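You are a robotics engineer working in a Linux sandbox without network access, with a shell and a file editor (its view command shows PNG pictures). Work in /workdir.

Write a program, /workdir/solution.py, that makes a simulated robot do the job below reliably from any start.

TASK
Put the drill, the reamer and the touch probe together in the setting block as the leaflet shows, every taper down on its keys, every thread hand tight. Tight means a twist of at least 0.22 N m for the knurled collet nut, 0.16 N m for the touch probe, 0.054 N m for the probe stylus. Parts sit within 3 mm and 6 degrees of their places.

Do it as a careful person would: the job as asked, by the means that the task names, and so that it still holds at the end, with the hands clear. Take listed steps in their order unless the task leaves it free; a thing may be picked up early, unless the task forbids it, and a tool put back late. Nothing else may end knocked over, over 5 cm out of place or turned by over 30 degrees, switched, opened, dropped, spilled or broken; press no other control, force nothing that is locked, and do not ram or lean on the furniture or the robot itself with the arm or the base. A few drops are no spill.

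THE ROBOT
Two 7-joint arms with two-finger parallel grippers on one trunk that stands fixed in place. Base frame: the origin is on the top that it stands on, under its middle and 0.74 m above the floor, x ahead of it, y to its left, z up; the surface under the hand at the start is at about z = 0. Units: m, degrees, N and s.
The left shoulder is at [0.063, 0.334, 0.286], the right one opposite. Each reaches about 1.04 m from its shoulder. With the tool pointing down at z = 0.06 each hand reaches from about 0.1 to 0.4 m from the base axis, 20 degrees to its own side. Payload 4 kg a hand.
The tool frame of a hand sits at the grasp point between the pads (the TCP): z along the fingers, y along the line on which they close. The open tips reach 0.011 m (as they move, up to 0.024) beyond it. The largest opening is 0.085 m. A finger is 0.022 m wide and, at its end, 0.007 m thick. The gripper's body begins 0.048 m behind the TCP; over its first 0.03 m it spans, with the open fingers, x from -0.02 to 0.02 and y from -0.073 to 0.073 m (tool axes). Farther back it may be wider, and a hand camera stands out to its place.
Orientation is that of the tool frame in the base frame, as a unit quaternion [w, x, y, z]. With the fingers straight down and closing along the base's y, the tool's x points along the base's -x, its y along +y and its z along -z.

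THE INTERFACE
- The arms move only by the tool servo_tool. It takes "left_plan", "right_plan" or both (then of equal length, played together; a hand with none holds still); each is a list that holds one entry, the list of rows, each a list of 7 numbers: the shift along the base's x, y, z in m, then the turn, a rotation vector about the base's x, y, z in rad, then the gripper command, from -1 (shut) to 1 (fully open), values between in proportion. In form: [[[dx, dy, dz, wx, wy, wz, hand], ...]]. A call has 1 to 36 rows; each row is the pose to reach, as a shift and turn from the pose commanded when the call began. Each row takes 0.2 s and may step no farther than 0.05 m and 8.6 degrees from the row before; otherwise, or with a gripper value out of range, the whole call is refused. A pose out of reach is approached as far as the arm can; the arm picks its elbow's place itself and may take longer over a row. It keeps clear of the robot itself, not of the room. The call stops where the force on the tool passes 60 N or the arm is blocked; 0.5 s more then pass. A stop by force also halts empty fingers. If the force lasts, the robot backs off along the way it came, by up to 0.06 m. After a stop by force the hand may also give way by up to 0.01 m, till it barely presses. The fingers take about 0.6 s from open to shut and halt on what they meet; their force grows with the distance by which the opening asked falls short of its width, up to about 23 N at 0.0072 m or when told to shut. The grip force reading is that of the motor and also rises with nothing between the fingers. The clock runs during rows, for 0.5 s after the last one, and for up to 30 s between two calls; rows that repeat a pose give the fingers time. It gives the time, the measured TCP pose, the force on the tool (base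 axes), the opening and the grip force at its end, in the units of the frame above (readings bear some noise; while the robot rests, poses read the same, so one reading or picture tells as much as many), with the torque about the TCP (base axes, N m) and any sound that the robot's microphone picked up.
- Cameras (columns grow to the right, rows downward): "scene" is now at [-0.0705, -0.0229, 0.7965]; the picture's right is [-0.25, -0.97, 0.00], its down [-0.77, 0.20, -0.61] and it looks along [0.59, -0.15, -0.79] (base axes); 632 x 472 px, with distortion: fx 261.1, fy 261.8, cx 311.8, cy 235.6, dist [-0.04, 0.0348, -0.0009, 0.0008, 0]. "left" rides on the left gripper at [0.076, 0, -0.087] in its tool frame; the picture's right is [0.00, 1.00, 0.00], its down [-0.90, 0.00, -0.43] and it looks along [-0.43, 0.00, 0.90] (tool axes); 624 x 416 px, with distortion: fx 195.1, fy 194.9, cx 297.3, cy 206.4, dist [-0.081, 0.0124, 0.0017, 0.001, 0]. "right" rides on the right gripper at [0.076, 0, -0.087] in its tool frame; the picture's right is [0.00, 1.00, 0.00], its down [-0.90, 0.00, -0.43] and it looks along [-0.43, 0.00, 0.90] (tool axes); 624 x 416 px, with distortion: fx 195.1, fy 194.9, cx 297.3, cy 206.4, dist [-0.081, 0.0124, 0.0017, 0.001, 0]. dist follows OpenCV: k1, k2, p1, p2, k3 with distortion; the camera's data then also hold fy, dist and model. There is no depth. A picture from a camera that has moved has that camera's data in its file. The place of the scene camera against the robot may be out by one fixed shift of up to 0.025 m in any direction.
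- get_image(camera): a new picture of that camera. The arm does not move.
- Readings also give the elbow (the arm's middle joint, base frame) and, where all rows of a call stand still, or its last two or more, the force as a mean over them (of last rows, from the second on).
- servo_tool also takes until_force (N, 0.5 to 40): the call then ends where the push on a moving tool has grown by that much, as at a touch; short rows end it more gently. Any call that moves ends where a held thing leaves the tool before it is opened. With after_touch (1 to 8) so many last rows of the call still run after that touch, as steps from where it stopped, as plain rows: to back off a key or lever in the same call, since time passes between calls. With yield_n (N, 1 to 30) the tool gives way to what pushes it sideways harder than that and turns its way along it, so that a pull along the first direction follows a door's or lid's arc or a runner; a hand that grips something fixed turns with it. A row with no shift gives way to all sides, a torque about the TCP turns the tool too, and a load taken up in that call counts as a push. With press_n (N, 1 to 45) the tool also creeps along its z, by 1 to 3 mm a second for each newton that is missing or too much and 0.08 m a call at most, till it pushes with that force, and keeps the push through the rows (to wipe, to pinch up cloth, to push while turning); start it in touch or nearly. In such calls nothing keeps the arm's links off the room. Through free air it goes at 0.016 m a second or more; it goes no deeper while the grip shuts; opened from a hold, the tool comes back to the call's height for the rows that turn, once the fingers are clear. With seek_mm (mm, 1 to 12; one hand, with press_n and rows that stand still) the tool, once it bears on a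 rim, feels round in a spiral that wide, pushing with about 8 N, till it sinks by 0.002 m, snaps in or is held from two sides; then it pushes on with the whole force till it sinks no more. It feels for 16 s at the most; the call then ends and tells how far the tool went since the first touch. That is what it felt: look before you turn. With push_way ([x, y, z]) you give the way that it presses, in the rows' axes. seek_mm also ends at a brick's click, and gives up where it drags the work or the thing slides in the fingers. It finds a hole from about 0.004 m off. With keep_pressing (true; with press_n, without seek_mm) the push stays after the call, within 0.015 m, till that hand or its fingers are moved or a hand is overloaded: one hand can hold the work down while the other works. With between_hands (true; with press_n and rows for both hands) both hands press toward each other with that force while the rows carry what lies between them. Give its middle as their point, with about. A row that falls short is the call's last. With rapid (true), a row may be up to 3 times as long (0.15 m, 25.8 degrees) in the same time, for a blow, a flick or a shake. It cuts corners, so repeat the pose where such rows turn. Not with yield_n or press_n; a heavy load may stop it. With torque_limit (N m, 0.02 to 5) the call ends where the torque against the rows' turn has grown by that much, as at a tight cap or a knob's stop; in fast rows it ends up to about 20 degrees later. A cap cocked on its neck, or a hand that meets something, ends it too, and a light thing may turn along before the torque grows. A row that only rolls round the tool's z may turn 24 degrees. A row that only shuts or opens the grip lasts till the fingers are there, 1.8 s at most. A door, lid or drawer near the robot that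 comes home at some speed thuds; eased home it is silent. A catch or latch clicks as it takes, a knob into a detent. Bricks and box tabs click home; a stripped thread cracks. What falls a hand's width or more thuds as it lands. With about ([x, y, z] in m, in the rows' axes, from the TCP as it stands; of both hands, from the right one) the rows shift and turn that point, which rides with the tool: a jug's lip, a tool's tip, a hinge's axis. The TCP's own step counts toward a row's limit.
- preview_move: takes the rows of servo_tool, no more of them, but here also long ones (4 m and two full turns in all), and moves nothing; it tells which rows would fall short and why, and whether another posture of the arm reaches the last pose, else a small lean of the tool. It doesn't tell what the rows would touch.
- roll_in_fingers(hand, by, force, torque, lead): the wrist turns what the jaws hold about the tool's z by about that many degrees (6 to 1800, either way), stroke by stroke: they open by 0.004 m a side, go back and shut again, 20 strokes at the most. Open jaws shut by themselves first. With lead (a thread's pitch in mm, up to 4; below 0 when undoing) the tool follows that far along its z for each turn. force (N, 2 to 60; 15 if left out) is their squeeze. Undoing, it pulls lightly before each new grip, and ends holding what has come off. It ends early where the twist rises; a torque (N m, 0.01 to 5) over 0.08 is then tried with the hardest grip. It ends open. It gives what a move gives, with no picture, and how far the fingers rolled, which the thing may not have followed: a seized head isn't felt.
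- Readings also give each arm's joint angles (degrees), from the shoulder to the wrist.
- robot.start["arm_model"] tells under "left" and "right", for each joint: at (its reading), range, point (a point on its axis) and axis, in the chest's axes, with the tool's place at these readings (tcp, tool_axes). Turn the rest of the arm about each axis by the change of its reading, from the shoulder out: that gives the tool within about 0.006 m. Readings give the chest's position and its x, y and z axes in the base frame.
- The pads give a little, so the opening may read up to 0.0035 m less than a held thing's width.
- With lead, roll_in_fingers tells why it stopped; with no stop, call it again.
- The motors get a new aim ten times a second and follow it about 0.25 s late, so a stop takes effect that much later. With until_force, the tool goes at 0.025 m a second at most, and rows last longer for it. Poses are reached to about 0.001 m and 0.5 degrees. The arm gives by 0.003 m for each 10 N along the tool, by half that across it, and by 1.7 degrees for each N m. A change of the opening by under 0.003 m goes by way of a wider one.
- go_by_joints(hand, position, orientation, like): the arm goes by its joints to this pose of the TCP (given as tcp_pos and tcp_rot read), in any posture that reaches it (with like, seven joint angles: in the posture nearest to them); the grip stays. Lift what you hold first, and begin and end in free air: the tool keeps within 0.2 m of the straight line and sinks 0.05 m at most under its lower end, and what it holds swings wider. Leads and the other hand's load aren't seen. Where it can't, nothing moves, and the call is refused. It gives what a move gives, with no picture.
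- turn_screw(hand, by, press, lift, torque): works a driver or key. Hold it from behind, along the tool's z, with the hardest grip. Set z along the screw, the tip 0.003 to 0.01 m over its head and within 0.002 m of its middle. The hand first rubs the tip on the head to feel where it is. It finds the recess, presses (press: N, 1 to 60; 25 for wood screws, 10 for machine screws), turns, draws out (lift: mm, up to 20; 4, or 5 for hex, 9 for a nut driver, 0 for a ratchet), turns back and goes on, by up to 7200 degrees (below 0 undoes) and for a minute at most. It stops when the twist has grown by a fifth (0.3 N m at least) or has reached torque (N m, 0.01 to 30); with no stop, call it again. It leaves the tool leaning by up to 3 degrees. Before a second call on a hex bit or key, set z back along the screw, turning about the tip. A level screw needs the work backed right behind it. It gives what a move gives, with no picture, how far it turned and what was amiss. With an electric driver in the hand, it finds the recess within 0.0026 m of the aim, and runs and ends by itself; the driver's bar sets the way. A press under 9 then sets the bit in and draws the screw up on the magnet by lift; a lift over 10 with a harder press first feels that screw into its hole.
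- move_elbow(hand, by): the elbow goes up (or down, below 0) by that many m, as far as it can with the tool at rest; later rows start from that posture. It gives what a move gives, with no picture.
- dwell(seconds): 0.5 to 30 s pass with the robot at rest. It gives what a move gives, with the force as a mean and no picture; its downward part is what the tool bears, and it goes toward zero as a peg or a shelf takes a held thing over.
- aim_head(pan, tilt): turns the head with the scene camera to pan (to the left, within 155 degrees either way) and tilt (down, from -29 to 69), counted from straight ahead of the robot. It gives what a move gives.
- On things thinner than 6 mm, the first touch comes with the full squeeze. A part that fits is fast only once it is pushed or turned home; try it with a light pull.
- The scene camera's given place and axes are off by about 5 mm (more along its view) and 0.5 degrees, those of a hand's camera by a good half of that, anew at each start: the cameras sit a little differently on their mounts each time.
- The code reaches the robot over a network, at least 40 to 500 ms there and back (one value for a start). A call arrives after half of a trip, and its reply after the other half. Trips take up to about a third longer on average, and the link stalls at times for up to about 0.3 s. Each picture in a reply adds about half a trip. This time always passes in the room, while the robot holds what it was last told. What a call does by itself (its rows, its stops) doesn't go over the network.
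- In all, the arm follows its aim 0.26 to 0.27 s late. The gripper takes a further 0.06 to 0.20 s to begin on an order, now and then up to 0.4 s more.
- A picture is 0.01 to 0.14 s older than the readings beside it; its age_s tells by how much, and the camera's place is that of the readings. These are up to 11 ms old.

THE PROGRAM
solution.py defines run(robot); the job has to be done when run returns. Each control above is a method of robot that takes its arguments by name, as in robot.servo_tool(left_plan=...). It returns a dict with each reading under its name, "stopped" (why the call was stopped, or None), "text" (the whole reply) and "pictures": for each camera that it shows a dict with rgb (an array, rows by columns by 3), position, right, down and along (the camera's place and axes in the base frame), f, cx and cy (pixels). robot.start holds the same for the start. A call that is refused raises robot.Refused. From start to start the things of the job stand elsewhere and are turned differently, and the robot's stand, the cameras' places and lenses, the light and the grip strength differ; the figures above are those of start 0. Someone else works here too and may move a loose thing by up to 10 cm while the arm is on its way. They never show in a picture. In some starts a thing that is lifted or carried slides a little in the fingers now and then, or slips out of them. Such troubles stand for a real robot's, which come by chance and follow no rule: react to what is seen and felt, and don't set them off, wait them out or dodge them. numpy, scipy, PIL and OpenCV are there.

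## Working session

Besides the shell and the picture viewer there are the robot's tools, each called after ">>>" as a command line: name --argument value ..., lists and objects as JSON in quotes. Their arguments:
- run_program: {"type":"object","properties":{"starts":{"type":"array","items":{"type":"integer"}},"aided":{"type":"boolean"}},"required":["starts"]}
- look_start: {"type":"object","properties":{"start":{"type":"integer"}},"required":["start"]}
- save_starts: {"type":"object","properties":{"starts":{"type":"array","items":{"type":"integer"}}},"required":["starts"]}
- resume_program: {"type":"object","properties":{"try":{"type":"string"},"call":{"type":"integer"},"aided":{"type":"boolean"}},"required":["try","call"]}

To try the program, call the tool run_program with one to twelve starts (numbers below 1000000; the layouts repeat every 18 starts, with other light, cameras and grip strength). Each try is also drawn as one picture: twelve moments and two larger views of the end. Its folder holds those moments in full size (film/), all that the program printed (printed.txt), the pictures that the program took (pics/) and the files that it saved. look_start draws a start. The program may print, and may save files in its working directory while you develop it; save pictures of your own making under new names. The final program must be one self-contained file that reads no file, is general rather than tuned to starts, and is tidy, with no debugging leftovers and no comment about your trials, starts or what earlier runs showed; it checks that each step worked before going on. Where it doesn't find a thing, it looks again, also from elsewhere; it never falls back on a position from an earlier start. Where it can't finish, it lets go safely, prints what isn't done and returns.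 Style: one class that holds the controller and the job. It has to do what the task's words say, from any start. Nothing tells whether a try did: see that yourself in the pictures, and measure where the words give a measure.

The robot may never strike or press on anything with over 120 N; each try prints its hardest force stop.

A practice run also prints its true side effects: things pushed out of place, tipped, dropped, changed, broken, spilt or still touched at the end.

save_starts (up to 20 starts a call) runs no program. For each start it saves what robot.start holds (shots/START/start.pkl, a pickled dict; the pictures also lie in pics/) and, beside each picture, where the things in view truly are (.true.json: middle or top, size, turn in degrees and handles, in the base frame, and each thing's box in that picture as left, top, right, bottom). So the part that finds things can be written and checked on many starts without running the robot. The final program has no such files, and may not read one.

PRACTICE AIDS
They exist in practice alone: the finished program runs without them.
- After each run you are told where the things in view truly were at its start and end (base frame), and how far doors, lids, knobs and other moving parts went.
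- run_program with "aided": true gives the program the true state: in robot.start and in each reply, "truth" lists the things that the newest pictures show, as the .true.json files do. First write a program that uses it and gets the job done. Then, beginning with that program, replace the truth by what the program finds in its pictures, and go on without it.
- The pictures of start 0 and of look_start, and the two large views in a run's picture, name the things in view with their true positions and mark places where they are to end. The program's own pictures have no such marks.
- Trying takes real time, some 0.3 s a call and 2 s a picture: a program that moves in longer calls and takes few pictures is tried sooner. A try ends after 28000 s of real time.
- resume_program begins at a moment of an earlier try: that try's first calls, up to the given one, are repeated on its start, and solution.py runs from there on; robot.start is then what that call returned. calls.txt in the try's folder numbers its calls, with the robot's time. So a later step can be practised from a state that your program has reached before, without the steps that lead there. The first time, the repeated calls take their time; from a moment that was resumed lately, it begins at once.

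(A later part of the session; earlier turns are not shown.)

```bash
cd /workdir/dev; cat c_motion.py f_sight.py
```

```text
Setback = RuntimeError


class Job:
    """The controller and the job."""

    def __init__(self, robot):
        self.robot = robot
        self.state = dict(robot.start)
        chest = np.array(self.state["chest position"])
        self.arms = {h: make_arm(self.state["arm_model"][h], chest) for h in HANDS}
        self.opening = {h: FULL_OPENING for h in HANDS}
        self.held = {h: None for h in HANDS}
        self.random = np.random.default_rng(0)
        self.fixtures = {}
        self.walls = []
        self.parts = [Thing(kind=kind, pos=None, axis=UP, last=None, socket=None, grip=None, tight=False, done=False, twists=0)
                      for step in STEPS for kind, _ in step]
        self.parked = set()
        self.trunk = [rod((0, 0, 0), (0, 0, 0.065), 0.052), box((-0.045, 0, 0.075), np.eye(3), (0.12, 0.028, 0.018)),
                      rod((-0.03, 0, 0.09), (-0.16, 0, 0.8), 0.03), rod((-0.16, 0, 0.72), (-0.16, 0, 1.0), 0.13)]
        self.mounts = {camera: np.zeros(6) for camera in (*HANDS, "scene")}
        self.places = {}
        self.active = HANDS[0]
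        self.work = np.array([0.3, 0, 0])

    # ------------------------------------------------------------ readings and plain moves

    def call(self, name, **arguments):
        reply = getattr(self.robot, name)(**arguments)
        self.state.update(reply)
        return reply

    def pose(self, hand):
        w, x, y, z = self.state[hand + "_tcp_rot"]
        return np.array(self.state[hand + "_tcp_pos"]), Rotation.from_quat([x, y, z, w]).as_matrix()

    def joints(self, hand):
        return np.radians(self.state[hand + "_joint angles"])

    def gap(self, hand):
        return self.state[hand + "_opening"]

    def force(self, hand):
        return np.array(self.state[hand + "_force"])

    def play(self, hand, rows, **options):
        """Plays rows of (shift, turn) with the present grip."""
        grip = float(np.clip(2 * self.opening[hand] / FULL_OPENING - 1, -1, 1))
        plan = [[*map(float, shift), *map(float, twist), grip] for shift, twist in rows]
        return self.call("servo_tool", **{hand + "_plan": [plan]}, **options)

    def shift(self, hand, by, twist=np.zeros(3), step=0.03, turn_step=7.0, rest=0, **options):
        count = int(np.clip(np.ceil(max(norm(by) / step, np.degrees(norm(twist)) / turn_step)), 1, 36 - rest))
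        shares = [min(1, (i + 1) / count) for i in range(count + rest)]
        return self.play(hand, [(s * by, s * twist) for s in shares], **options)

    def line(self, hand, pos, rot=None, **options):
        here, facing = self.pose(hand)
        return self.shift(hand, pos - here, np.zeros(3) if rot is None else to_rotvec(rot @ facing.T), **options)

    def fingers(self, hand, opening):
        self.opening[hand] = min(opening, FULL_OPENING)
        return self.shift(hand, np.zeros(3), rest=1)

    # ------------------------------------------------------------ room for the arms

    def things(self, without=()):
        """The solids on the bench."""
        solids = [s for name, group in self.fixtures.items() if name not in without for s in group]
        for part in self.parts:
            if part.pos is not None and not any(part is p for p in (*without, *self.held.values())):
                solids += part_solids(part)
        return solids

    def carried(self, hand):
        """What the hand holds, as spheres in the tool frame."""
        part = self.held[hand]
        return np.zeros((0, 4)) if part is None else part_spheres(part.kind, part.grip.pos, part.grip.axis)

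    def arm_solids(self, hand):
        points, _, pos, rot = forward(self.arms[hand], self.joints(hand))
        solids = [rod(at_height(points[0], 0), at_height(points[0], 0.34), 0.055)]
        for a, b, radius in ((points[1], points[3], 0.056), (points[3], points[5], 0.05)):
            solids.append(rod(a - radius * unit(b - a), b + radius * unit(b - a), radius))
        solids.append(rod(points[5], points[6], 0.046))
        solids.append(box(pos + rot @ (0.02, 0, -0.125), rot, (0.08, 0.05, 0.045)))
        solids.append(box(pos + rot @ (0, 0, -0.04), rot, (0.022, 0.075, 0.064)))
        for *centre, radius in placed(self.carried(hand), pos, rot):
            solids.append(box(centre, np.eye(3), (radius, radius, radius)))
        return solids

    def room(self, hand, q, solids, opening=None, load=None, alone=False):
        """How much room (m) the arm has in each posture, beyond its links' allowances; alone: the other arm will make way."""
        points, _, pos, rot = forward(self.arms[hand], q)
        tool = hand_spheres(self.gap(hand) if opening is None else opening)
        tool = placed(np.concatenate([tool, self.carried(hand) if load is None else load]), pos, rot)
        links = link_spheres(points)
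        robot = self.trunk + self.arm_solids(OTHER[hand])[:1 if alone and OTHER[hand] not in self.parked else None]
        foot = self.arms[hand].shoulder
        own = [rod(at_height(foot, 0), at_height(foot, 0.34), 0.055)]
        upper = tool[..., :, None, :3] - links[..., None, :8, :3]
        gaps = [clearance(tool, solids), (tool[..., 2] - tool[..., 3]).min(-1) + 0.001,
                clearance(tool, robot[:2] + own) - 0.008, clearance(tool, robot[2:] + self.walls) - 0.02,
                (norm(upper) - tool[..., 3:] - 0.056).min((-1, -2)) - 0.015,
                clearance(links[..., 2:, :], solids) - 0.012, (links[..., 2] - links[..., 3]).min(-1) - 0.015,
                clearance(links, robot + self.walls, 0.09) - 0.022, clearance(links[..., 11:, :], own) - 0.01]
        return np.min(gaps, 0)

    def awkwardness(self, hand, q):
        """A cost for postures near the ends of the joints, near a straight wrist or with the elbow out."""
        arm = self.arms[hand]
        points = forward(arm, q)[0]
        line = unit(points[..., 5, :] - arm.shoulder)
        lean = np.sum((points[..., 3, :] - arm.shoulder) * unit(np.cross(UP, line)), -1)
        ends = np.maximum(1 - limit_room(arm, q) / np.radians([30, 20, 60, 12, 60, 20, 35]), 0)
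        return 2 * np.sum(ends ** 2, -1) + 12 * lean ** 2

    def track(self, hand, q, poses):
        """Follows tool poses from postures q; returns the postures on the way and which starts get through."""
        arm, way, good = self.arms[hand], [], True
        for pos, rot in poses:
            q, error = refine(arm, q, pos, rot, 2)
            good = good & (error < 0.0015) & (limit_room(arm, q).min(-1) > np.radians(3))
            way.append(q)
        return np.stack(way, -2), good

    def solutions(self, hand, pos, rot, swivels=(-50, -25, 0, 25, 50)):
        """Joint angles for many tool poses: the angles, and the index of the pose that each belongs to."""
        arm = self.arms[hand]
        q = postures(arm, pos, rot, np.array(swivels, float))
        index = np.repeat(np.arange(len(pos)), q.shape[1])
        q = q.reshape(-1, 7)
        keep = limit_room(arm, q).min(-1) > 0
        q, error = refine(arm, q[keep], pos[index[keep]], rot[index[keep]], 3)
        good = (error < 0.001) & (limit_room(arm, q).min(-1) > np.radians(4))
        return q[good], index[keep][good]

    def choose(self, hand, chains, costs, solids, least=0.002, start=None, **body):
        """Picks the best of several chains of tool poses, each (pos (n, 3), rot (n, 3, 3)) of one length.

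        Returns its cost, its index and the postures at its first and last pose, or None."""
        if not len(chains):
            return None
        pos, rot = np.array([c[0] for c in chains]), np.array([c[1] for c in chains])
        start = self.joints(hand) if start is None else start
        q, index = self.solutions(hand, pos[:, 0], rot[:, 0])
        near, error = refine(self.arms[hand], np.tile(start, (len(pos), 1)), pos[:, 0], rot[:, 0], 8)
        q, index = np.concatenate([q, near[error < 0.001]]), np.concatenate([index, np.flatnonzero(error < 0.001)])
        if not len(q):
            return None
        way, good = self.track(hand, q, [(pos[index, i], rot[index, i]) for i in range(pos.shape[1])])
        way, index = way[good], index[good]
        cost = np.asarray(costs)[index] + self.awkwardness(hand, way).max(-1)
        cost += 0.3 * np.abs(way[:, 0] - start).max(-1) + 0.05 * np.abs(way[:, 0] - start).sum(-1)
        order = np.argsort(cost)[:480]
        for first in range(0, len(order), 40):
            some = order[first:first + 40]
            free = self.room(hand, way[some], solids, **body).min(-1) > least
            if free.any():
                best = some[np.argmax(free)]
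                return Thing(cost=cost[best], index=index[best], first=way[best, 0], last=way[best, -1])
        return None

    # ------------------------------------------------------------ free moves

    def route(self, hand, goal, solids):
        """Postures that lead to the goal with room to spare, joined by straight runs of the joints."""
        arm, start = self.arms[hand], self.joints(hand)
        ends = np.array([start, goal])
        end_room, (_, _, end_pos, end_rot) = self.room(hand, ends, solids), forward(arm, ends)

        def free(a, b):
            q = np.linspace(a, b, int(np.abs(b - a).max() / 0.05) + 4)
            away = norm(forward(arm, q)[2][:, None] - end_pos)
            need = np.minimum(0.02, (np.minimum(end_room, 0.01) - 0.003 + 0.15 * away).min(-1))
            return bool(np.all(self.room(hand, q, solids) >= need))

        if free(start, goal):
            return [goal]
        near = [refine(arm, ends, end_pos + rise * UP, end_rot)[0] for rise in (0.04, 0.09, 0.16, 0.25)]
        near = np.concatenate(near + [[pair.mean(0)] for pair in near])
        for count, spread in ((0, 0), (60, 0.3), (150, 0.6), (250, 0.9)):
            between = start + self.random.uniform(0, 1, (count, 1)) * (goal - start)
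            nodes = np.concatenate([near, between + self.random.normal(0, spread, (count, 7))])
            nodes = nodes[limit_room(arm, nodes).min(-1) > 0.07]
            nodes = np.concatenate([ends, nodes[self.room(hand, nodes, solids) > 0.012]])
            lengths = np.abs(nodes[:, None] - nodes)
            lengths = 0.4 + lengths.max(-1) + 0.3 * lengths[..., :4].sum(-1)
            passed = set()
            for _ in range(40 + count):
                before = dijkstra(lengths, indices=0, return_predecessors=True)[1]
                if before[1] < 0:
                    break
                path = [1]
                while path[0] != 0:
                    path.insert(0, before[path[0]])
                for a, b in zip(path, path[1:]):
                    if (a, b) not in passed and not free(nodes[a], nodes[b]):
                        lengths[a, b] = lengths[b, a] = np.inf
                        break
                    passed.add((a, b))
                else:
                    return list(nodes[path[1:]])
        raise Setback(f"the {hand} arm finds no way")

    def run_joints(self, hand, goal):
        """One straight run of the joints: as tool rows where the arm follows by itself, else by its joints."""
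        arm, start = self.arms[hand], self.joints(hand)
        fine = np.linspace(start, goal, 60)
        _, _, arc, rot = forward(arm, fine)
        effort = max(norm(np.diff(arc, axis=0)).max() / 0.038, np.abs(fine[1] - fine[0]).max() / 0.16,
                     norm(to_rotvec(rot[1:] @ np.swapaxes(rot[:-1], 1, 2))).max() / 0.13)
        count = int(np.ceil(59 * effort)) + 1
        _, _, pos, rot = forward(arm, np.linspace(start, goal, count + 1)[1:])
        way, good = self.track(hand, start, zip(pos, rot))
        here, facing = self.pose(hand)
        twists = to_rotvec(rot @ facing.T)
        if (count < 35 and good and np.abs(way[-1] - goal).max() < 0.25 and limit_room(arm, way).min() > 0.15
                and norm(twists).max() < 2.8 and norm(np.diff(twists, axis=0, prepend=[np.zeros(3)])).max() < 0.149):
            rows = list(zip(pos - here, twists))
            self.unhindered(hand, self.play(hand, rows + rows[-1:]))
            if np.abs(self.joints(hand) - goal).max() < 0.3 and norm(self.pose(hand)[0] - pos[-1]) < 0.008:
                return
        elif (norm(arc - np.linspace(arc[0], arc[-1], 60)).max() > 0.13
              or arc[:, 2].min() < arc[[0, -1], 2].min() - 0.03):
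            self.run_joints(hand, (start + goal) / 2)
            self.run_joints(hand, goal)
            return
        x, y, z, w = map(float, Rotation.from_matrix(rot[-1]).as_quat())
        try:
            self.unhindered(hand, self.call("go_by_joints", hand=hand, position=pos[-1].tolist(),
                                            orientation=[w, x, y, z], like=np.degrees(goal).tolist()))
        except self.robot.Refused as refusal:
            if np.abs(goal - self.joints(hand)).max() < 0.4:
                raise Setback(f"the {hand} arm refuses: {refusal}") from None
            self.run_joints(hand, (self.joints(hand) + goal) / 2)
            self.run_joints(hand, goal)

    def unhindered(self, hand, reply):
        if reply["stopped"]:
            raise Setback(f"the {hand} arm stopped: {reply['stopped']}")

    def travel(self, hand, goal, solids=None):
        self.parked.discard(hand)
        for posture in self.route(hand, goal, self.things() if solids is None else solids):
            self.run_joints(hand, posture)

    def raised(self, hand):
        """A posture with the arm standing up over its own foot."""
        arm, start = self.arms[hand], self.joints(hand)
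        q = np.radians([(base, lean, 0, bend, 0, wrist, np.clip(np.degrees(start[6]), -140, 140))
                        for base in range(-150, 151, 15) for lean in (-12, 0) for bend, wrist in ((25, 30), (40, 70))])
        points, _, pos, _ = forward(arm, q)
        nearest = np.minimum(norm(pos[:, :2] - self.work[:2]), norm(points[:, 5, :2] - self.work[:2]))
        cost = 0.5 * np.abs(q - start).max(-1) - nearest - 2 * pos[:, 2] - 3 * np.minimum(norm(pos[:, :2]), 0.4)
        cost += 9 * (self.room(hand, q, self.things()) < 0.04)
        return q[np.argmin(cost)]

    def park(self, hand):
        if hand not in self.parked:
            self.travel(hand, self.raised(hand))
            self.parked.add(hand)

    def use(self, hand):
        """Makes room for one hand to work."""
        self.park(OTHER[hand])
        self.active = hand

    # ------------------------------------------------------------ taking pictures

    def view_of(self, camera, picture):
        view = make_view(picture)
        view.camera = camera
        mount(view, self.mounts[camera])
        robot = self.trunk[:3]
        for hand in HANDS:
            solids = self.arm_solids(hand)
            robot = robot + (solids[:3] + gripper_solids(*self.pose(hand), self.gap(hand)) if hand == camera else solids)
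        view.hidden = cover(view, robot)
        paint(view, self.work, self.things(["unknown"]))
        return view

    def snap(self, camera):
        return self.view_of(camera, self.call("get_image", camera=camera)["pictures"][camera])
< truncated lines 288-364 >
...EBUG
        if score < 0.3:
            return False
        pos, rot = at_height(values, 0), spin(UP, values[2])
        wall = ground_grid(pos + 0.25 * UP, rot[:, [0, 2]], 0.5, 0.12, 0.04)
        sides = [sum(seen_at(view, colour_map(view, TEAL), wall + side * WALL * rot[:, 1]).mean() for view in views)
                 for side in (1, -1)]
        if max(sides) < 0.1 + 2 * min(sides):
            return False
        self.put("block", values + (0, 0, np.pi * np.argmax(sides)))
        return True

    def find_fixtures(self, views, reach=None):
        """Finds the carrier, the leaflet and the board: anywhere, or within a reach of where they were."""
        for name, turns in (("carrier", 90), ("leaflet", 45), ("board", 90)):
            unmask(views, [s for other in self.places if other != name for s in self.fixtures[other][1:]])
            pos, rot = self.places["block"]
            grid, yaw = ground_grid(pos, rot, 0.65, 0.36, 0.018), self.place("block")[2]
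            if reach is not None and name in self.places:
                grid, yaw, turns = ground_grid(*self.places[name], reach, reach, 0.018), self.place(name)[2], 30
            values, score = find_fixture(name, views, grid.reshape(-1, 3), yaw + np.radians(np.arange(-turns, turns, 10)))
            print(name, values, score)  # DEBUG
            if score > 0.42:
                self.put(name, values)

    def calibrate(self, views):
        """Finds how the hand cameras really sit on their mounts, from where they show the sockets and the cups."""
        def landmarks(values):
            return [(kind, at_height(place, 0) + spin(UP, place[2]) @ offset)
                    for name, place in zip(names, values[12:].reshape(-1, 3)) for kind, offset in LANDMARKS[name]]

        def misses(values):
            points, out = landmarks(values), [values[:12] / np.tile(np.repeat([0.003, 0.005], 3), 2) * 0.3]
            for view, index, pixel in marks:
                mount(view, values[:12].reshape(2, 6)[HANDS.index(view.camera)])
                out.append(project(view, points[index][1])[0] - pixel)
            return np.concatenate(out + [(values[12:] - start[12:]) * 5])

        names = [name for name in LANDMARKS if name in self.places]
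        values = start = np.concatenate([self.mounts[hand] for hand in HANDS] + [self.place(name) for name in names])
        unmask(views, self.fixtures.get("leaflet", []))
        for spread, levels in ((0.004, (2, 1, 1, 0, 0, 0, 0)), (0.0015, (1, 0, 0, 0, 0, 0))):
            marks = []
            for view, (index, (kind, top)) in product(views, enumerate(landmarks(values))):
                foot, distance = at_height(top, 0), norm(view.eye - top)
                if distance < 0.5 and in_sight(kind, view, foot, UP) > 0.85:
                    foot = fit_part(kind, [view], foot, UP, shifts((X, Y), spread), levels)[0]
                    if judge(kind, [view], foot, UP, 0.01) > 0.12:
                        marks.append((view, index, project(view, at_height(foot, top[2]))[0]))
            values = least_squares(misses, values, loss="soft_l1", f_scale=0.4, x_scale=0.003).x
            print("calibration", len(marks), np.sqrt(np.mean(misses(values) ** 2)), values[:12] * 1000)  # DEBUG
            self.mounts.update(zip(HANDS, values[:12].reshape(2, 6)))
            for view in views:
                mount(view, self.mounts[view.camera])
        if len(marks) < 6:
            raise Setback("the sockets were not seen well enough")
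        for name, place in zip(names, values[12:].reshape(-1, 3)):
            self.put(name, place)

    def explore(self):
        """Finds the block and all things round it, and sets the cameras right."""
        views = [self.view_of(camera, picture) for camera, picture in self.robot.start["pictures"].items()]
        for pan in (0, -35, 35, -70, 70, None):
            if self.find_block(views):
                break
            if pan is None:
                raise Setback("the setting block was not found")
            self.call("aim_head", pan=pan, tilt=50)
            views.append(self.snap("scene"))
        pos, rot = self.places["block"]
        self.fixtures["unknown"] = [box(pos + 0.135 * UP, rot, (1.5, 1.5, 0.135))]
        for hand in HANDS:
            self.shift(hand, max(0, 0.33 - self.pose(hand)[0][2]) * UP)
        grid = ground_grid(pos, rot, 0.55, 0.34, 0.05).reshape(-1, 3)
        need = 1 + 2 * ramp(norm(grid - pos), 0.3, 0.1)
        views = [view for view in views if view.camera in HANDS]
        for hand in sorted(HANDS, key=lambda hand: norm(self.pose(hand)[0] - pos)):
            self.use(hand)
            for _ in range(3):
                if len(self.places) < 4:
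                    views += self.survey(hand, grid, need, 2, 0.4)
                    unmask(views, [])
                    near = ground_grid(pos, rot, 0.05, 0.04, 0.01).reshape(-1, 3)
                    self.put("block", find_fixture("block", views, near, self.place("block")[2:])[0])
                    self.find_fixtures(views)
            if "leaflet" in self.places:
                self.fixtures.pop("unknown", None)
                views += self.survey(hand, grid, need, 4, 0.29)
                close = self.look(hand, self.socket(1, 0.08), 0.19, 15, [], ["block"])
                views += close + self.look(hand, self.socket(1, 0.08), 0.19, 15, close, ["block"])
        self.fixtures.pop("unknown", None)
        self.calibrate(views)
        self.find_fixtures(views, 0.036)
        self.find_parts(views, self.work, 0.55, 0.33)

    # ------------------------------------------------------------ finding the parts

    def plates(self):
        return [self.fixtures[name][0] for name in self.places if name != "leaflet"]

    def ground(self, points):
        """The height of the bench or of the plate that lies on it."""
        height = np.zeros(np.shape(points)[:-1])
        for _, centre, rot, half in self.plates():
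            height = np.maximum(height, 2 * half[2] * (np.abs((points - centre) @ rot) < half)[..., :2].all(-1))
        return height

    def resting(self, kind, middles, axes):
        """The height of the middle of a part that rests on the bench or on the plates."""
        steps = section(kind)[0] - middle_of(kind)
        return (self.ground(middles[:, None] + steps[:, None] * axes[:, None]) + sags(kind, axes)).max(-1)

    def screens(self, without=()):
        """What may hide a part: all that stands up from the bench."""
        plates = self.plates()
        return [solid for solid in self.things(without) if not any(solid is plate for plate in plates)]

    def focus(self, views, without=()):
        """Masks all that is known in the views, but for some parts."""
        unmask(views, self.screens(without), self.plates())

    def search(self, kind, views, middle, half_x, half_y):
        """The best poses for a kind of part that is loose in an area, as (score, position, axis)."""
        def polished(pos, axis, levels):
            fit = fit_loose(kind, views, *((pos, axis) if upright(axis) else slide(kind, views, pos, axis)), 0.002, levels)
            return judge(kind, views, *fit) * has_room(kind, *fit, solids), *fit

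        large = kind in HOLDERS
        solids, found = self.things() + self.walls + self.trunk[:1], []
        grid = ground_grid(at_height(middle, 0), self.places["block"][1], half_x, half_y, 0.008 if large else 0.005)
        grid = grid[bustle(views, grid + (self.ground(grid)[..., None] + HULLS[kind][:, 2].max()) * UP) > 0.14]
        grid = grid[clearance(np.c_[grid + 0.028 * UP, np.zeros(len(grid))][:, None], solids) > 0.002]
        for rise in RESTS[kind] if len(grid) else ():
            axes = turn(UP, [0] if abs(rise) == 90 else np.arange(0, 360, 12)) @ turn(Y, -rise) @ X
            axis, middles = np.tile(axes, (len(grid), 1)), np.repeat(grid, len(axes), 0)
            middles[:, 2] = self.resting(kind, middles, axis)
            pos = middles - middle_of(kind) * axis
            scores = merit(part_sums(kind, views, pos, axis, 2 if large else 1, 48), 1, 0.4)
            found += [polished(row[:3], row[3:], (1, 1, 1, 0, 0))
                      for row in peaks(np.c_[pos, axis], scores, (0.02, 0.02, 1, 0.6, 0.6, 1), 5)]
        found.sort(key=lambda fit: -fit[0])
        found += [polished(*fit[1:], (1, 1, 1, 0, 0, 0, 0, 0, 0)) for fit in found[:5]]
        return sorted(found, key=lambda fit: -fit[0])

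    def find_tools(self, views):
        """Looks for the missing tools in the holes of the board."""
        self.focus(views)
        pos, rot = self.places["board"]
        fits = []
        for part, y in product(self.parts, HOLES):
            if part.pos is None and part.kind in HOLE_FLOORS:
                start, shape = pos + y * rot[:, 1] + HOLE_FLOORS[part.kind] * UP, "sunk " + part.kind
                fit = fit_part(shape, views, start, UP, shifts((X, Y), 0.002), (1, 1, 0, 0, 0, 0))[0]
                fits.append((judge(shape, views, fit, UP), part, fit))
        for score, part, fit in sorted(fits, key=lambda fit: -fit[0]):
            print("   hole", part.kind, round(score, 2), fit)  # DEBUG
            if part.pos is None and score > LEAST[part.kind] and has_room(part.kind, fit, UP, self.screens()):
                part.pos, part.axis = fit, UP

    def find_parts(self, views, middle, half_x, half_y):
        """Looks for the missing parts in an area."""
        if "board" in self.places:
            self.find_tools(views)
        for kind in RESTS:
            missing = [part for part in self.parts if part.kind == kind and part.pos is None]
            if missing:
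                self.focus(views)
                for score, pos, axis in self.search(kind, views, middle, half_x, half_y):
                    if missing and score > LEAST[kind] and has_room(kind, pos, axis, self.things()):
                        part = missing.pop()
                        part.pos, part.axis = pos, axis
                        print("   found", kind, round(score, 2), self.miss(part))  # DEBUG

    def lose(self, part, last):
        part.pos, part.last, part.socket, part.tight, part.twists = None, last, None, False, 0

    def hunt(self, part):
        """Looks for a missing part: round where it last was, then all over the bench with both hands."""
        rot = self.places["block"][1]
        areas = [] if part.last is None else [(part.last, 0.16, 0.16, 4, 1)]
        for middle, half_x, half_y, count, hands in areas + [(self.work, 0.55, 0.33, 6, 2), (self.work, 0.8, 0.45, 8, 2)]:
            grid, views = ground_grid(at_height(middle, 0), rot, half_x, half_y, 0.05).reshape(-1, 3), []
            need = np.ones(len(grid))
            for hand in (self.active, OTHER[self.active])[:hands]:
                self.use(hand)
                self.fingers(hand, FULL_OPENING)
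                views += self.survey(hand, grid, need, count, 0.3 if hands > 1 else 0.27)
            if views:
                self.find_fixtures(views, 0.126)
                self.review(views, [other for other in self.parts if other.pos is not None and other.socket is None])
                self.find_parts(views, middle, half_x, half_y)
            if part.pos is not None:
                return
        raise Setback(f"the {part.kind} was not found")

    def shape(self, part):
        in_board = part.kind in HOLE_FLOORS and upright(part.axis)
        return "sunk " * (in_board or part.socket is not None) + part.kind

    def refit(self, part, views, spread=0.002):
        """The pose of a loose part after some views, and its score there."""
        self.focus(views, [part])
        fit = fit_loose(self.shape(part), views, part.pos, part.axis, spread, (1, 1, 1, 0, 0, 0, 0, 0, 0))
        return *fit, judge(self.shape(part), views, *fit, 0.4)

    def review(self, views, parts):
        """Counts as missing the parts whose places the views show well, but without them."""
        for part in parts:
            self.focus(views, [part])
            if sum(in_sight(self.shape(part), view, part.pos, part.axis) for view in views if norm(view.eye - part.pos) < 0.4) > 1.4:
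                score = self.refit(part, views)[2]
                print("   review", part.kind, round(score, 2))  # DEBUG
                if score < 0.7 * LEAST[part.kind]:
                    self.lose(part, part.pos)

    def observe(self, hand, part):
        """Looks at a loose part from close by and notes its pose; it may have been moved or be lost by then."""
        middle = part.pos + middle_of(part.kind) * part.axis
        distance, views = 0.19 if part.kind in HOLDERS else 0.17, []
        for _ in range(2):
            views += self.look(hand, middle, distance, 30 if part.kind in HOLE_FLOORS else 22, views, [part])
        if not views:
            raise Setback(f"the {hand} camera cannot get near the {part.kind}")
        self.review(views, [other for other in self.parts if other.pos is not None and other.socket is None and other is not part
                            and norm(other.pos - middle) < 0.15])
        pos, axis, score = self.refit(part, views)
        if self.shape(part) == part.kind:
            self.lose(part, middle)
            self.focus(views)
            score, pos, axis = max([(judge(part.kind, views, pos, axis), pos, axis)] + self.search(part.kind, views, middle, 0.03, 0.03)[:1],
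                                   key=lambda fit: fit[0])
        part.pos, part.axis = pos, axis
        print("   observed", part.kind, round(score, 2), self.miss(part))  # DEBUG
        if score < LEAST[part.kind]:
            self.lose(part, middle)
        if any(other.pos is None for other in self.parts):
            self.find_parts(views, middle, 0.13, 0.13)
        return views if part.pos is not None and norm(part.pos + middle_of(part.kind) * part.axis - middle) < 0.03 else []

    def measure(self, hand, part):
        """Looks at a part on its socket and notes how high it stands there, or that it is missing."""
        seat, shape, views = SEATS[part.kind], self.shape(part), []
        stack = [other for other in self.parts if other.socket == part.socket]
        heights = np.arange(seat.home - 0.003, seat.entered + 0.02, 0.0005)
        poses = np.array([self.socket(part.socket, height) for height in heights])
        for _ in range(3):
            views += self.look(hand, poses[0] + (SUNK[part.kind] + 0.015) * UP, 0.16, 50, views, stack + ["block"])
            unmask(views, [])
            scores = merit(part_sums(shape, views, poses, np.tile(UP, (len(poses), 1)), 0, 240, (poses[0], UP)), 0.4, 0.25)
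            print("   measured", part.kind, round(scores.max(), 2), round(heights[np.argmax(scores)], 4), self.miss(part, poses[np.argmax(scores)]))  # DEBUG
            if len(views) > 1 and scores.max() > 0.7 * LEAST[part.kind]:
                part.pos, part.axis = poses[np.argmax(scores)], UP
                return
        self.lose(part, poses[0])
```

```bash
cd /workdir/dev; sed -n 18,105p f_sight.py
```

```text
        paint(view, self.work, self.things(["unknown"]))
        return view

    def snap(self, camera):
        return self.view_of(camera, self.call("get_image", camera=camera)["pictures"][camera])

    def look(self, hand, point, distance, slant, others=(), without=()):
        """Takes a picture of a point, at a slant and from another side than other views; a list of it, or empty."""
        rot = np.array([turn(UP, azimuth) @ turn(Y, tilt) @ DOWN @ turn(UP, roll) for tilt in (0, 20, 35, 50)
                        for azimuth in range(0, 360, 30) for roll in ((0, 90, 180, 270) if tilt else (0,))])
        rays = rot @ unit(np.array([-0.15, 0, 1]))
        beams = point - rays[:, None] * np.linspace(0.02, distance, 16)[:, None]
        gap = clearance(np.pad(beams, ((0, 0), (0, 0), (0, 1))), self.things(without) + self.trunk)
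        cost = 5 * ramp(gap, 0.02, 0) + np.abs(angle_between(rays, -UP) - slant) / 15
        for view in others:
            cost += 3 * ramp(angle_between(rays, point - view.eye), 50, 10) + (1 + rot[:, :, 1] @ view.axes[0]) / 2
        for far in (distance, 1.5 * distance):
            chains = [(p[None], r[None]) for p, r in zip(point - far * rays - rot @ CAMERA, rot)]
            best = self.choose(hand, chains, cost, self.things(), 0.015)
            if best:
                self.travel(hand, best.first)
                return [self.snap(hand)]
        return []

    def survey(self, hand, grid, need, count, height):
        """Takes the pictures from a height that show most of the places in need of it; lessens that need."""
        views = []
        spots = ground_grid(self.work, self.places["block"][1], 0.6, 0.4, 0.1).reshape(-1, 3) + height * UP
        rot = np.array([turn(UP, yaw) @ DOWN for yaw in range(0, 360, 45)] * len(spots))
        eyes = np.repeat(spots, 8, 0)
        local = np.einsum("nij,nmi->nmj", rot, grid - eyes[:, None])
        ahead, aside = -local[..., 0] / local[..., 2], np.abs(local[..., 1]) / local[..., 2]
        shown = ramp(ahead, -0.36, -0.25) * ramp(ahead, 0.65, 0.5) * ramp(aside, 1.35, 0.7)
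        taken = np.zeros(len(eyes))
        for _ in range(count):
            gain = shown @ need
            cost = taken - 8 * gain / max(gain.max(), 1e-6)
            some = np.argsort(cost)[:400]
            chains = [(p[None], r[None]) for p, r in zip(eyes[some] - rot[some] @ CAMERA, rot[some])]
            best = self.choose(hand, chains, cost[some], self.things(), 0.012)
            if best is None:
                break
            self.travel(hand, best.first)
            views.append(self.snap(hand))
            index = some[best.index]
            clear = np.float32((1 - views[-1].hidden) * (1 - cover(views[-1], self.screens(["unknown"]), 0)))
            need *= 1 - 0.6 * shown[index] * seen_at(views[-1], clear, grid + 0.02 * UP)
            taken += 3 * ramp(norm(eyes - eyes[index]), 0.2, 0)
        return views

    # ------------------------------------------------------------ the block and the things round it

    def put(self, name, values):
        """Notes where a fixture stands."""
        pos, rot = at_height(values, 0), spin(UP, values[2])
        self.places[name] = pos, rot
        self.fixtures[name] = fixture_solids(name, pos, rot)
        if name == "block":
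            self.work = pos
            self.walls = [box(pos + (WALL + 0.485) * rot[:, 1], rot, (3, 0.5, 3))]

    def place(self, name):
        pos, rot = self.places[name]
        return np.array([pos[0], pos[1], np.arctan2(rot[1, 0], rot[0, 0])])

    def socket(self, index, height):
        return self.work + SOCKETS[index] * self.places["block"][1][:, 0] + height * UP

    def spot(self, views, colour, height, reach):
        """Places on the bench, and which of them are within a reach of where a colour shows at a height."""
        grid = ground_grid(self.work, np.eye(3), 0.8, 0.8, 0.004)
        seen = np.max([seen_at(view, colour_map(view, colour), grid + height * UP) for view in views], 0)
        return grid[::3, ::3], ndimage.maximum_filter(seen, int(reach / 0.002) | 1)[::3, ::3] > 0.4

    def find_block(self, views):
        """Looks for the block anywhere; its back is where the pegboard shows."""
        unmask(views, [])
        grid, keys = self.spot(views, ORANGE, 0.084, 0.11)
        plate = self.spot(views, TEAL, 0.012, 0.024)[1]
        values, score = max((find_fixture("block", [view], grid[keys & plate], np.radians(np.arange(0, 180, 7.5)))
                             for view in views), key=lambda fit: fit[1])
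        print("block", score)  # DEBUG
        if score < 0.3:
            return False
        pos, rot = at_height(values, 0), spin(UP, values[2])
        wall = ground_grid(pos + 0.25 * UP, rot[:, [0, 2]], 0.5, 0.12, 0.04)
        sides = [sum(seen_at(view, colour_map(view, TEAL), wall + side * WALL * rot[:, 1]).mean() for view in views)
                 for side in (1, -1)]
```

```bash
cd /workdir/dev; cat g_job.py; cat dbg.py e9.py
```

```text
    # ------------------------------------------------------------ planning how to hold a part

    def plan_pick(self, hand, part, grip, spin_room=0):
        """The best way for a hand to come to a part with a grip, and to lift it or else to twist it."""
        pos, rot = tool_poses(grip, part.pos, part.axis)
        others, solids = self.things([part]), self.things()
        shut = placed(hand_spheres(grip.width), pos, rot)
        keep = ((shut[..., 2] - shut[..., 3]).min(-1) > 0.0008) & (clearance(shut, others) > 0.0003)
        pos, rot, best = pos[keep], rot[keep], None
        for margin, price in ((0.02, 0), (0.012, 0.8), (0.007, 2)) if keep.any() else ():
            opening = grip.width + margin
            gap = clearance(placed(hand_spheres(opening), pos, rot), others)
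            costs = price + 2 * ramp(gap, 0.01, 0) + 8 * np.abs(rot[:, 2, 1])
            chains = []
            for p, r in zip(pos, rot):
                way = [p - back * r[:, 2] for back in (HOVER, 0.04, 0.025, 0.012, 0)] + [p + rise * UP for rise in (0.012, 0.03, 0.06, LIFT)]
                turns = [turn(UP, -angle) @ r for angle in range(20, spin_room + 1, 20)]
                chains.append((np.array(way[:5] + [p] * len(turns) if turns else way), np.array([r] * (5 if turns else 9) + turns)))
            found = self.choose(hand, chains, costs, solids, 0.0005, opening=opening, load=np.zeros((0, 4)), alone=True)
            if found and (best is None or found.cost < best.cost):
                best = Thing(**vars(found), hand=hand, grip=grip, opening=opening, rot=rot[found.index])
            if best and gap[best.index] > 0.008:
                break
        return best

    def plan_put(self, hand, part, grip, targets, start=None):
        """The best way to bring a part to one of some targets (position, axis, rise over it) and to draw back."""
        chains, goals = [], []
        for target in targets:
            for p, r in zip(*tool_poses(grip, *target[:2], 15 if len(targets) < 3 else 45)):
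                way = [p + rise * UP for rise in np.linspace(target[2], 0, 5)] + [p - back * r[:, 2] for back in (0.03, HOVER)]
                chains.append((np.array(way), np.array([r] * 7)))
                goals.append((target, r))
        best = self.choose(hand, chains, np.zeros(len(chains)), self.things([part]), 0.001, start,
                           opening=grip.width + RELEASE, load=np.zeros((0, 4)), alone=True)
        return best and Thing(**vars(best), target=goals[best.index][0], rot=goals[best.index][1])

    def plan(self, part, targets, hands=HANDS):
        """The best hand, grip and way to take a part to one of some targets, or None."""
        best = None
        for grip, hand in product(grips_of(part.kind), hands):
            price = grip.cost + 1.2 * (hand != self.active)
            if best and price + 0.5 > best.total:
                continue
            pick = self.plan_pick(hand, part, grip)
            if pick and not (best and price + pick.cost > best.total):
                put = self.plan_put(hand, part, grip, targets, pick.last)
                if put and not (best and price + pick.cost + put.cost > best.total):
                    best = Thing(**vars(pick), total=price + pick.cost + put.cost, targets=targets)
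        return best

    def seat_target(self, kind, socket):
        seat = SEATS[kind]
        return [(self.socket(socket, seat.entered - 0.003), UP, seat.clear - seat.entered + 0.025)]

    def free_targets(self, part, standing):
        """Poses for a part on a clear piece of the bench near the block."""
        grid = ground_grid(self.work, self.places["block"][1], 0.45, 0.27, 0.03).reshape(-1, 3)
        feet = [rod(at_height(arm.shoulder, 0), arm.shoulder, 0.15) for arm in self.arms.values()]
        gap = clearance(np.c_[grid + 0.01 * UP, np.zeros(len(grid))][:, None], self.things() + self.trunk + feet, 0.11)
        spots = peaks(grid, 8 * gap - norm(grid - self.work) + self.random.uniform(0, 0.1, len(grid)) - 9 * (gap < 0.065), 0.08, 4)
        axes = [UP] if standing else [heading(angle) for angle in self.random.uniform(0, 60) + np.arange(0, 360, 60)]
        return [(spot + (sags(part.kind, axis).max() + 0.002) * UP - middle_of(part.kind) * axis, axis, LIFT)
                for spot in spots for axis in axes]

    def plan_aside(self, part, hands=HANDS):
        """A way to set a part down where it is easier to get at: on its foot if it can stand, else on its side."""
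        for standing in (True, False)[90 not in RESTS[part.kind]:]:
            plan = self.plan(part, self.free_targets(part, standing), hands)
            if plan:
                return plan
        return None

    # ------------------------------------------------------------ handling a part

    def approach(self, hand, pos, rot, back, **options):
        """Comes to a pose from the side of back in shortening steps, which leaves the joints' friction little effect."""
        for left in (0.012, 0.005, 0):
            self.unhindered(hand, self.line(hand, pos + left * back, rot, rest=int(left < 0.01), **options))

    def carry_pose(self, hand):
        pos, rot = self.pose(hand)
        grip = self.held[hand].grip
        return pos + rot @ grip.pos, rot @ grip.axis

    def check_hold(self, hand):
        if abs(self.gap(hand) - self.held[hand].grip.width + 0.0005) > 0.0035:
            raise Setback(f"the {self.held[hand].kind} is not in the fingers as it should be")

    def take(self, part, plan, views=()):
        """Goes over a part, makes sure that it is still there, and grips it."""
        hand, grip = plan.hand, plan.grip
        self.fingers(hand, plan.opening)
        self.travel(hand, plan.first)
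        if views:
            view = self.snap(hand)
            pos, axis, score = self.refit(part, [*views, view])
            fresh = judge(self.shape(part), [view], pos, axis, 0.01)
            print("   hover", round(score, 2), round(fresh, 2), round(in_sight(self.shape(part), view, pos, axis), 2), (pos - part.pos) * 1000, self.miss(part, pos, axis))  # DEBUG
            if norm(pos - part.pos) > 0.004 or (fresh < 0.4 * score and in_sight(self.shape(part), view, pos, axis) > 0.3):
                raise Setback(f"the {part.kind} has moved")
            part.pos, part.axis = pos, axis
        rot = swing(plan.rot @ grip.axis, part.axis) @ plan.rot
        self.approach(hand, part.pos - rot @ grip.pos, rot, -rot[:, 2], until_force=8)
        self.fingers(hand, 0)
        pos, rot = self.pose(hand)
        point, axis = (part.pos + grip.height * part.axis - pos) @ rot * (1, 0, 1), unit(part.axis @ rot * (1, 0, 1))
        part.grip = Thing(**{**vars(grip), "pos": point - grip.height * axis, "axis": axis})
        self.held[hand] = part
        self.check_hold(hand)

    def lift(self, hand):
        self.held[hand].socket = None
        self.unhindered(hand, self.shift(hand, 0.03 * UP, step=0.005, until_force=25))
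        self.unhindered(hand, self.shift(hand, (LIFT - 0.03) * UP, step=0.015))
        self.check_hold(hand)

    def inspect_grip(self, hand):
        """Looks at how the part sits in the fingers, for it may have slid."""
        part, view = self.held[hand], self.snap(hand)
        self.check_hold(hand)
        (tcp, rot), (pos, axis) = self.pose(hand), self.carry_pose(hand)
        unmask([view], [])
        side = np.cross(rot[:, 1], axis)
        freedoms = shifts([axis], 0.002) + shifts([side], 0.0007) + leans([side], 0.02)
        fit = fit_part(part.kind, [view], pos, axis, freedoms, (1, 1, 0, 0, 0, 0, 0))
        print("   in hand", round(judge(part.kind, [view], pos, axis, 0.4), 2), round(judge(part.kind, [view], *fit, 0.4), 2), "believed", self.miss(part, pos, axis, rot), "fit", self.miss(part, *fit, rot))  # DEBUG

    def bring(self, hand, targets):
        """Carries the held part over the best of some targets; returns that target and the tool's axes there."""
        part = self.held[hand]
        put = self.plan_put(hand, part, part.grip, targets)
        if put is None:
            raise Setback(f"the {part.kind} cannot be brought to its place as it is held")
        self.travel(hand, put.first)
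        self.inspect_grip(hand)
        return put.target, swing(put.rot @ part.grip.axis, put.target[1]) @ put.rot

    def release(self, hand):
        """Lets go of the part where it is and draws the hand back."""
        part = self.held[hand]
        part.pos, part.axis = self.carry_pose(hand)
        if part.socket is not None:
            part.pos, part.axis = self.socket(part.socket, part.pos[2]), UP
        elif angle_between(part.axis, UP) < 10:
            part.pos, part.axis = at_height(part.pos, self.ground(part.pos)), UP
        self.fingers(hand, part.grip.width + RELEASE)
        self.held[hand] = None
        rot = self.pose(hand)[1]
        self.shift(hand, -rot[:, 2] * (HOVER if part.grip.tilt else LIFT), step=0.015)

    def set_down(self, hand, targets):
        (pos, _, _), rot = self.bring(hand, targets)
        self.unhindered(hand, self.line(hand, pos + 0.015 * UP - rot @ self.held[hand].grip.pos, rot, step=0.015))
        self.shift(hand, -0.022 * UP, step=0.002, until_force=3)
        self.check_hold(hand)
        self.release(hand)

    def press(self, hand, rows, force, **options):
        self.play(hand, [(np.zeros(3), np.zeros(3))] * rows, press_n=force, push_way=[0, 0, -1], **options)
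        self.check_hold(hand)

    def insert(self, hand, socket):
        """Lowers the held part into or onto its place by feel."""
        part = self.held[hand]
        seat = SEATS[part.kind]
        rot = self.bring(hand, self.seat_target(part.kind, socket))[1]
        self.approach(hand, self.socket(socket, seat.clear) - rot @ part.grip.pos, rot, UP, until_force=6)
        if seat.clear - seat.entered > 0.05:
            self.line(hand, self.socket(socket, seat.entered + 0.022) - rot @ part.grip.pos, rot, step=0.005, rest=1, until_force=5)
        self.line(hand, self.socket(socket, seat.home - 0.003) - rot @ part.grip.pos, rot, step=0.0025, until_force=4)
        self.check_hold(hand)
        for feel in ({}, {"seek_mm": 4}):
            print("   foot", self.carry_pose(hand)[0] - self.socket(socket, 0))  # DEBUG
            if self.carry_pose(hand)[0][2] > min(seat.entered, seat.home + 0.008):
                self.press(hand, 8, 7, **feel)
            if self.carry_pose(hand)[0][2] < seat.entered:
                print("   foot", self.carry_pose(hand)[0] - self.socket(socket, 0))  # DEBUG
                part.socket = socket
                return
        self.shift(hand, (seat.clear + 0.02 - self.carry_pose(hand)[0][2]) * UP, step=0.01)
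        raise Setback(f"the {part.kind} does not go in")

    def twist(self, hand):
        """Turns a holder till it drops over its keys, or a thread till it is tight."""
        part = self.held[hand]
        part.twists += 1
        if part.kind in HOLDERS:
            self.shift(hand, np.zeros(3), -np.radians(180) * UP, press_n=6, torque_limit=0.15)
            return
        pitch, torque = THREADS[part.kind]
        for degrees in (1260, 540):
            reply = self.call("roll_in_fingers", hand=hand, by=degrees, lead=pitch, torque=torque)
            self.opening[hand] = self.gap(hand)
            part.tight = "torque asked" in (reply["stopped"] or "")
            if reply["stopped"]:
                break

    # ------------------------------------------------------------ the job

    def fetch(self, kind, socket):
        """Gets a part of a kind into a hand, in a grip that suits its seat; moves what is in the way first."""
        loose = [part for part in self.parts if part.kind == kind and part.socket is None]
        if all(part.pos is None for part in loose):
            self.hunt(loose[0])
        loose, targets = [part for part in loose if part.pos is not None], self.seat_target(kind, socket)
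        plans = [(plan, part) for part in loose if (plan := self.plan(part, targets))]
        if plans:
            plan, part = min(plans, key=lambda pair: pair[0].total)
            return self.pick_up(part, plan, partial(self.plan, part, targets))
        near = [part for part in self.parts if part.pos is not None and part.socket is None and self.shape(part) == part.kind]
        for part in sorted(near, key=lambda part: norm(part.pos - loose[0].pos))[:4]:
            plan = self.plan_aside(part)
            if plan:
                plan = self.pick_up(part, plan, partial(self.plan_aside, part))
                if plan:
                    self.set_down(plan.hand, plan.targets)
                return None
        raise Setback(f"the {kind} cannot be gripped where it is")

    def pick_up(self, part, plan, replan):
        """Looks at a part closely, plans anew and lifts it; returns the plan, or None if things have changed."""
        self.use(plan.hand)
        views = self.observe(plan.hand, part)
        plan = views and (replan([plan.hand]) or replan())
        if not plan:
            return None
        print("   plan", part.kind, plan.hand, plan.grip.tilt, round(plan.grip.cost, 1), round(plan.opening, 3), round(plan.total, 1))  # DEBUG
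        self.use(plan.hand)
        self.take(part, plan, views)
        self.lift(plan.hand)
        return plan

    def regrip(self, part):
        """Grips a part on its socket from above."""
        grip = next(grip for grip in grips_of(part.kind) if grip.tilt == 0)
        for hand in (self.active, OTHER[self.active]):
            plan = self.plan_pick(hand, part, grip, 180 if part.kind in HOLDERS else 20)
            if plan:
                self.use(hand)
                self.take(part, plan)
                return
        raise Setback(f"the {part.kind} cannot be reached on its socket")

    def advance(self, kind, socket):
        """Does what is next for one part of the job; tells whether that part is done."""
        part = next((part for part in self.parts if part.kind == kind and part.socket == socket), None)
        if part and not self.held[self.active]:
            self.measure(self.active, part)
            if part.socket is None:
                return False
            part.done = part.pos[2] < SEATS[kind].home + 0.0022 and (part.tight or kind not in THREADS)
            if part.done:
                return True
            self.regrip(part)
            if part.pos[2] > SEATS[kind].entered or kind not in (*HOLDERS, *THREADS):
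                self.lift(self.active)
        if not self.held[self.active] and not self.fetch(kind, socket):
            return False
        hand = self.active
        part = self.held[hand]
        if part.socket is None:
            self.insert(hand, socket)
        if part.grip.tilt == 0 and kind in (*HOLDERS, *THREADS):
            self.twist(hand)
        self.release(hand)
        return False

    def recover(self):
        """After a setback: sees what the hand still holds, and gets it clear of the things round it."""
        hand = self.active
        part, (pos, rot) = self.held[hand], self.pose(hand)
        if part and abs(self.gap(hand) - part.grip.width + 0.0005) > 0.0035:
            self.held[hand] = None
            if part.socket is None and norm(part.pos - self.carry_pose_of(part, pos, rot)) > 0.02:
                self.lose(part, pos)
            self.fingers(hand, part.grip.width + RELEASE)
        if self.room(hand, self.joints(hand), self.things()) < 0.015:
            self.shift(hand, 0.05 * (UP if self.held[hand] else -rot[:, 2]), step=0.01, until_force=15)

    def carry_pose_of(self, part, pos, rot):
        return pos + rot @ part.grip.pos

    def install(self, kind, socket):
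        """Works on one part of the job till it is seen to be done, through a number of setbacks."""
        trouble = "it does not come home"
        for _ in range(12):
            try:
                print("==", kind, socket, self.state["t"])  # DEBUG
                if self.advance(kind, socket):
                    return
            except (Setback, self.robot.Refused) as setback:
                trouble = setback
                print("SETBACK", setback)  # DEBUG
                self.recover()
        raise Setback(f"the {kind} of socket {socket + 1}: {trouble}")

    def work_through(self):
        self.explore()
        for step in STEPS:
            for kind, socket in step:
                self.install(kind, socket)
        self.park(self.active)


import pickle, time, traceback
np.set_printoptions(precision=4, suppress=True, linewidth=200)
import builtins
say = builtins.print
def print(*a, **k):
    with open('log.txt', 'a') as f: builtins.print(*a, file=f)
_call = Job.call
def _logged(self, name, **k):
    try:
        r = _call(self, name, **k)
    except Exception as e:
        print('   !!', name, str(e)[:200]); raise
    self.ncall = getattr(self, 'ncall', 0) + 1
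    h = k.get('hand') or ('left' if 'left_plan' in k else 'right' if 'right_plan' in k else None)
    if h:
        opts = {a: (round(b,3) if isinstance(b,float) else b) for a, b in k.items() if not a.endswith('_plan') and a not in ('hand', 'position', 'orientation', 'like')}
        extra = {a: (b[:150] if isinstance(b,str) else b) for a, b in r.items() if not a.startswith(('left_', 'right_', 'chest', 'head', 'left j', 'right j')) and a not in ('text', 't', 'pictures', 'truth') and b is not None}
        rows = k.get(h + '_plan')
        what = f"{len(rows[0])}r {np.round(np.array(rows[0][-1][:3])*1000,1).tolist()} {np.degrees(norm(np.array(rows[0][-1][3:6]))):.0f}d" if rows else name
        print(f"   #{self.ncall} t{r['t']} {h[0]} {what} {opts or ''} -> {np.round(np.array(r[h+'_tcp_pos'])*1000,1).tolist()} F{r[h+'_force']} Mz{r[h+'_moment'][2]} o{r[h+'_opening']*1000:.1f} {extra or ''}".replace(', ',','), flush=True)
    return r
Job.call = _logged

_view_of = Job.view_of
def _dump(self, camera, picture):  # DUMP
    self.nview = getattr(self, 'nview', 0) + 1
    pickle.dump((picture, {k: v for k, v in self.state.items() if k != 'pictures'}, camera, dict(mounts=dict(self.mounts), places=dict(self.places), parts=self.parts, held=self.held, opening=self.opening, active=self.active)), open(f'v{self.nview:03d}.pkl', 'wb'))
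    print(f'   view {self.nview} {camera}')
    return _view_of(self, camera, picture)
Job.view_of = _dump

_NAMES={'chuck':'collet chuck','shank':'probe shank','collet':'collet','nut':'knurled collet nut','probe':'touch probe','drill':'twist drill','reamer':'reamer','stylus':'probe stylus'}
def _miss(self,part,pos=None,axis=None,rot=np.eye(3)):
    pos=part.pos if pos is None else pos; axis=part.axis if axis is None else axis
    m=pos+middle_of(part.kind)*axis
    ts=[t for t in self.state.get('truth',[]) if t['name']==_NAMES[part.kind]]
    if not ts: return f'at {(m*1000).round(1).tolist()} tilt {angle_between(axis,UP):.0f}'
    t=min(ts,key=lambda t:norm(m-t['centre']))
    return f"err {((m-t['centre'])@rot*1000).round(1).tolist()} tilt {angle_between(axis,UP):.0f}/{t['tilt']}"
Job.miss=_miss

def run(robot):
    j=Job(robot)
    t=time.process_time()
    try: j.work_through()
    except Exception: say(traceback.format_exc()[-700:])
    say('done',sum(p.done for p in j.parts),'cpu',round(time.process_time()-t),'t',j.state['t'],'setbacks',open('log.txt').read().count('SETBACK'))
```

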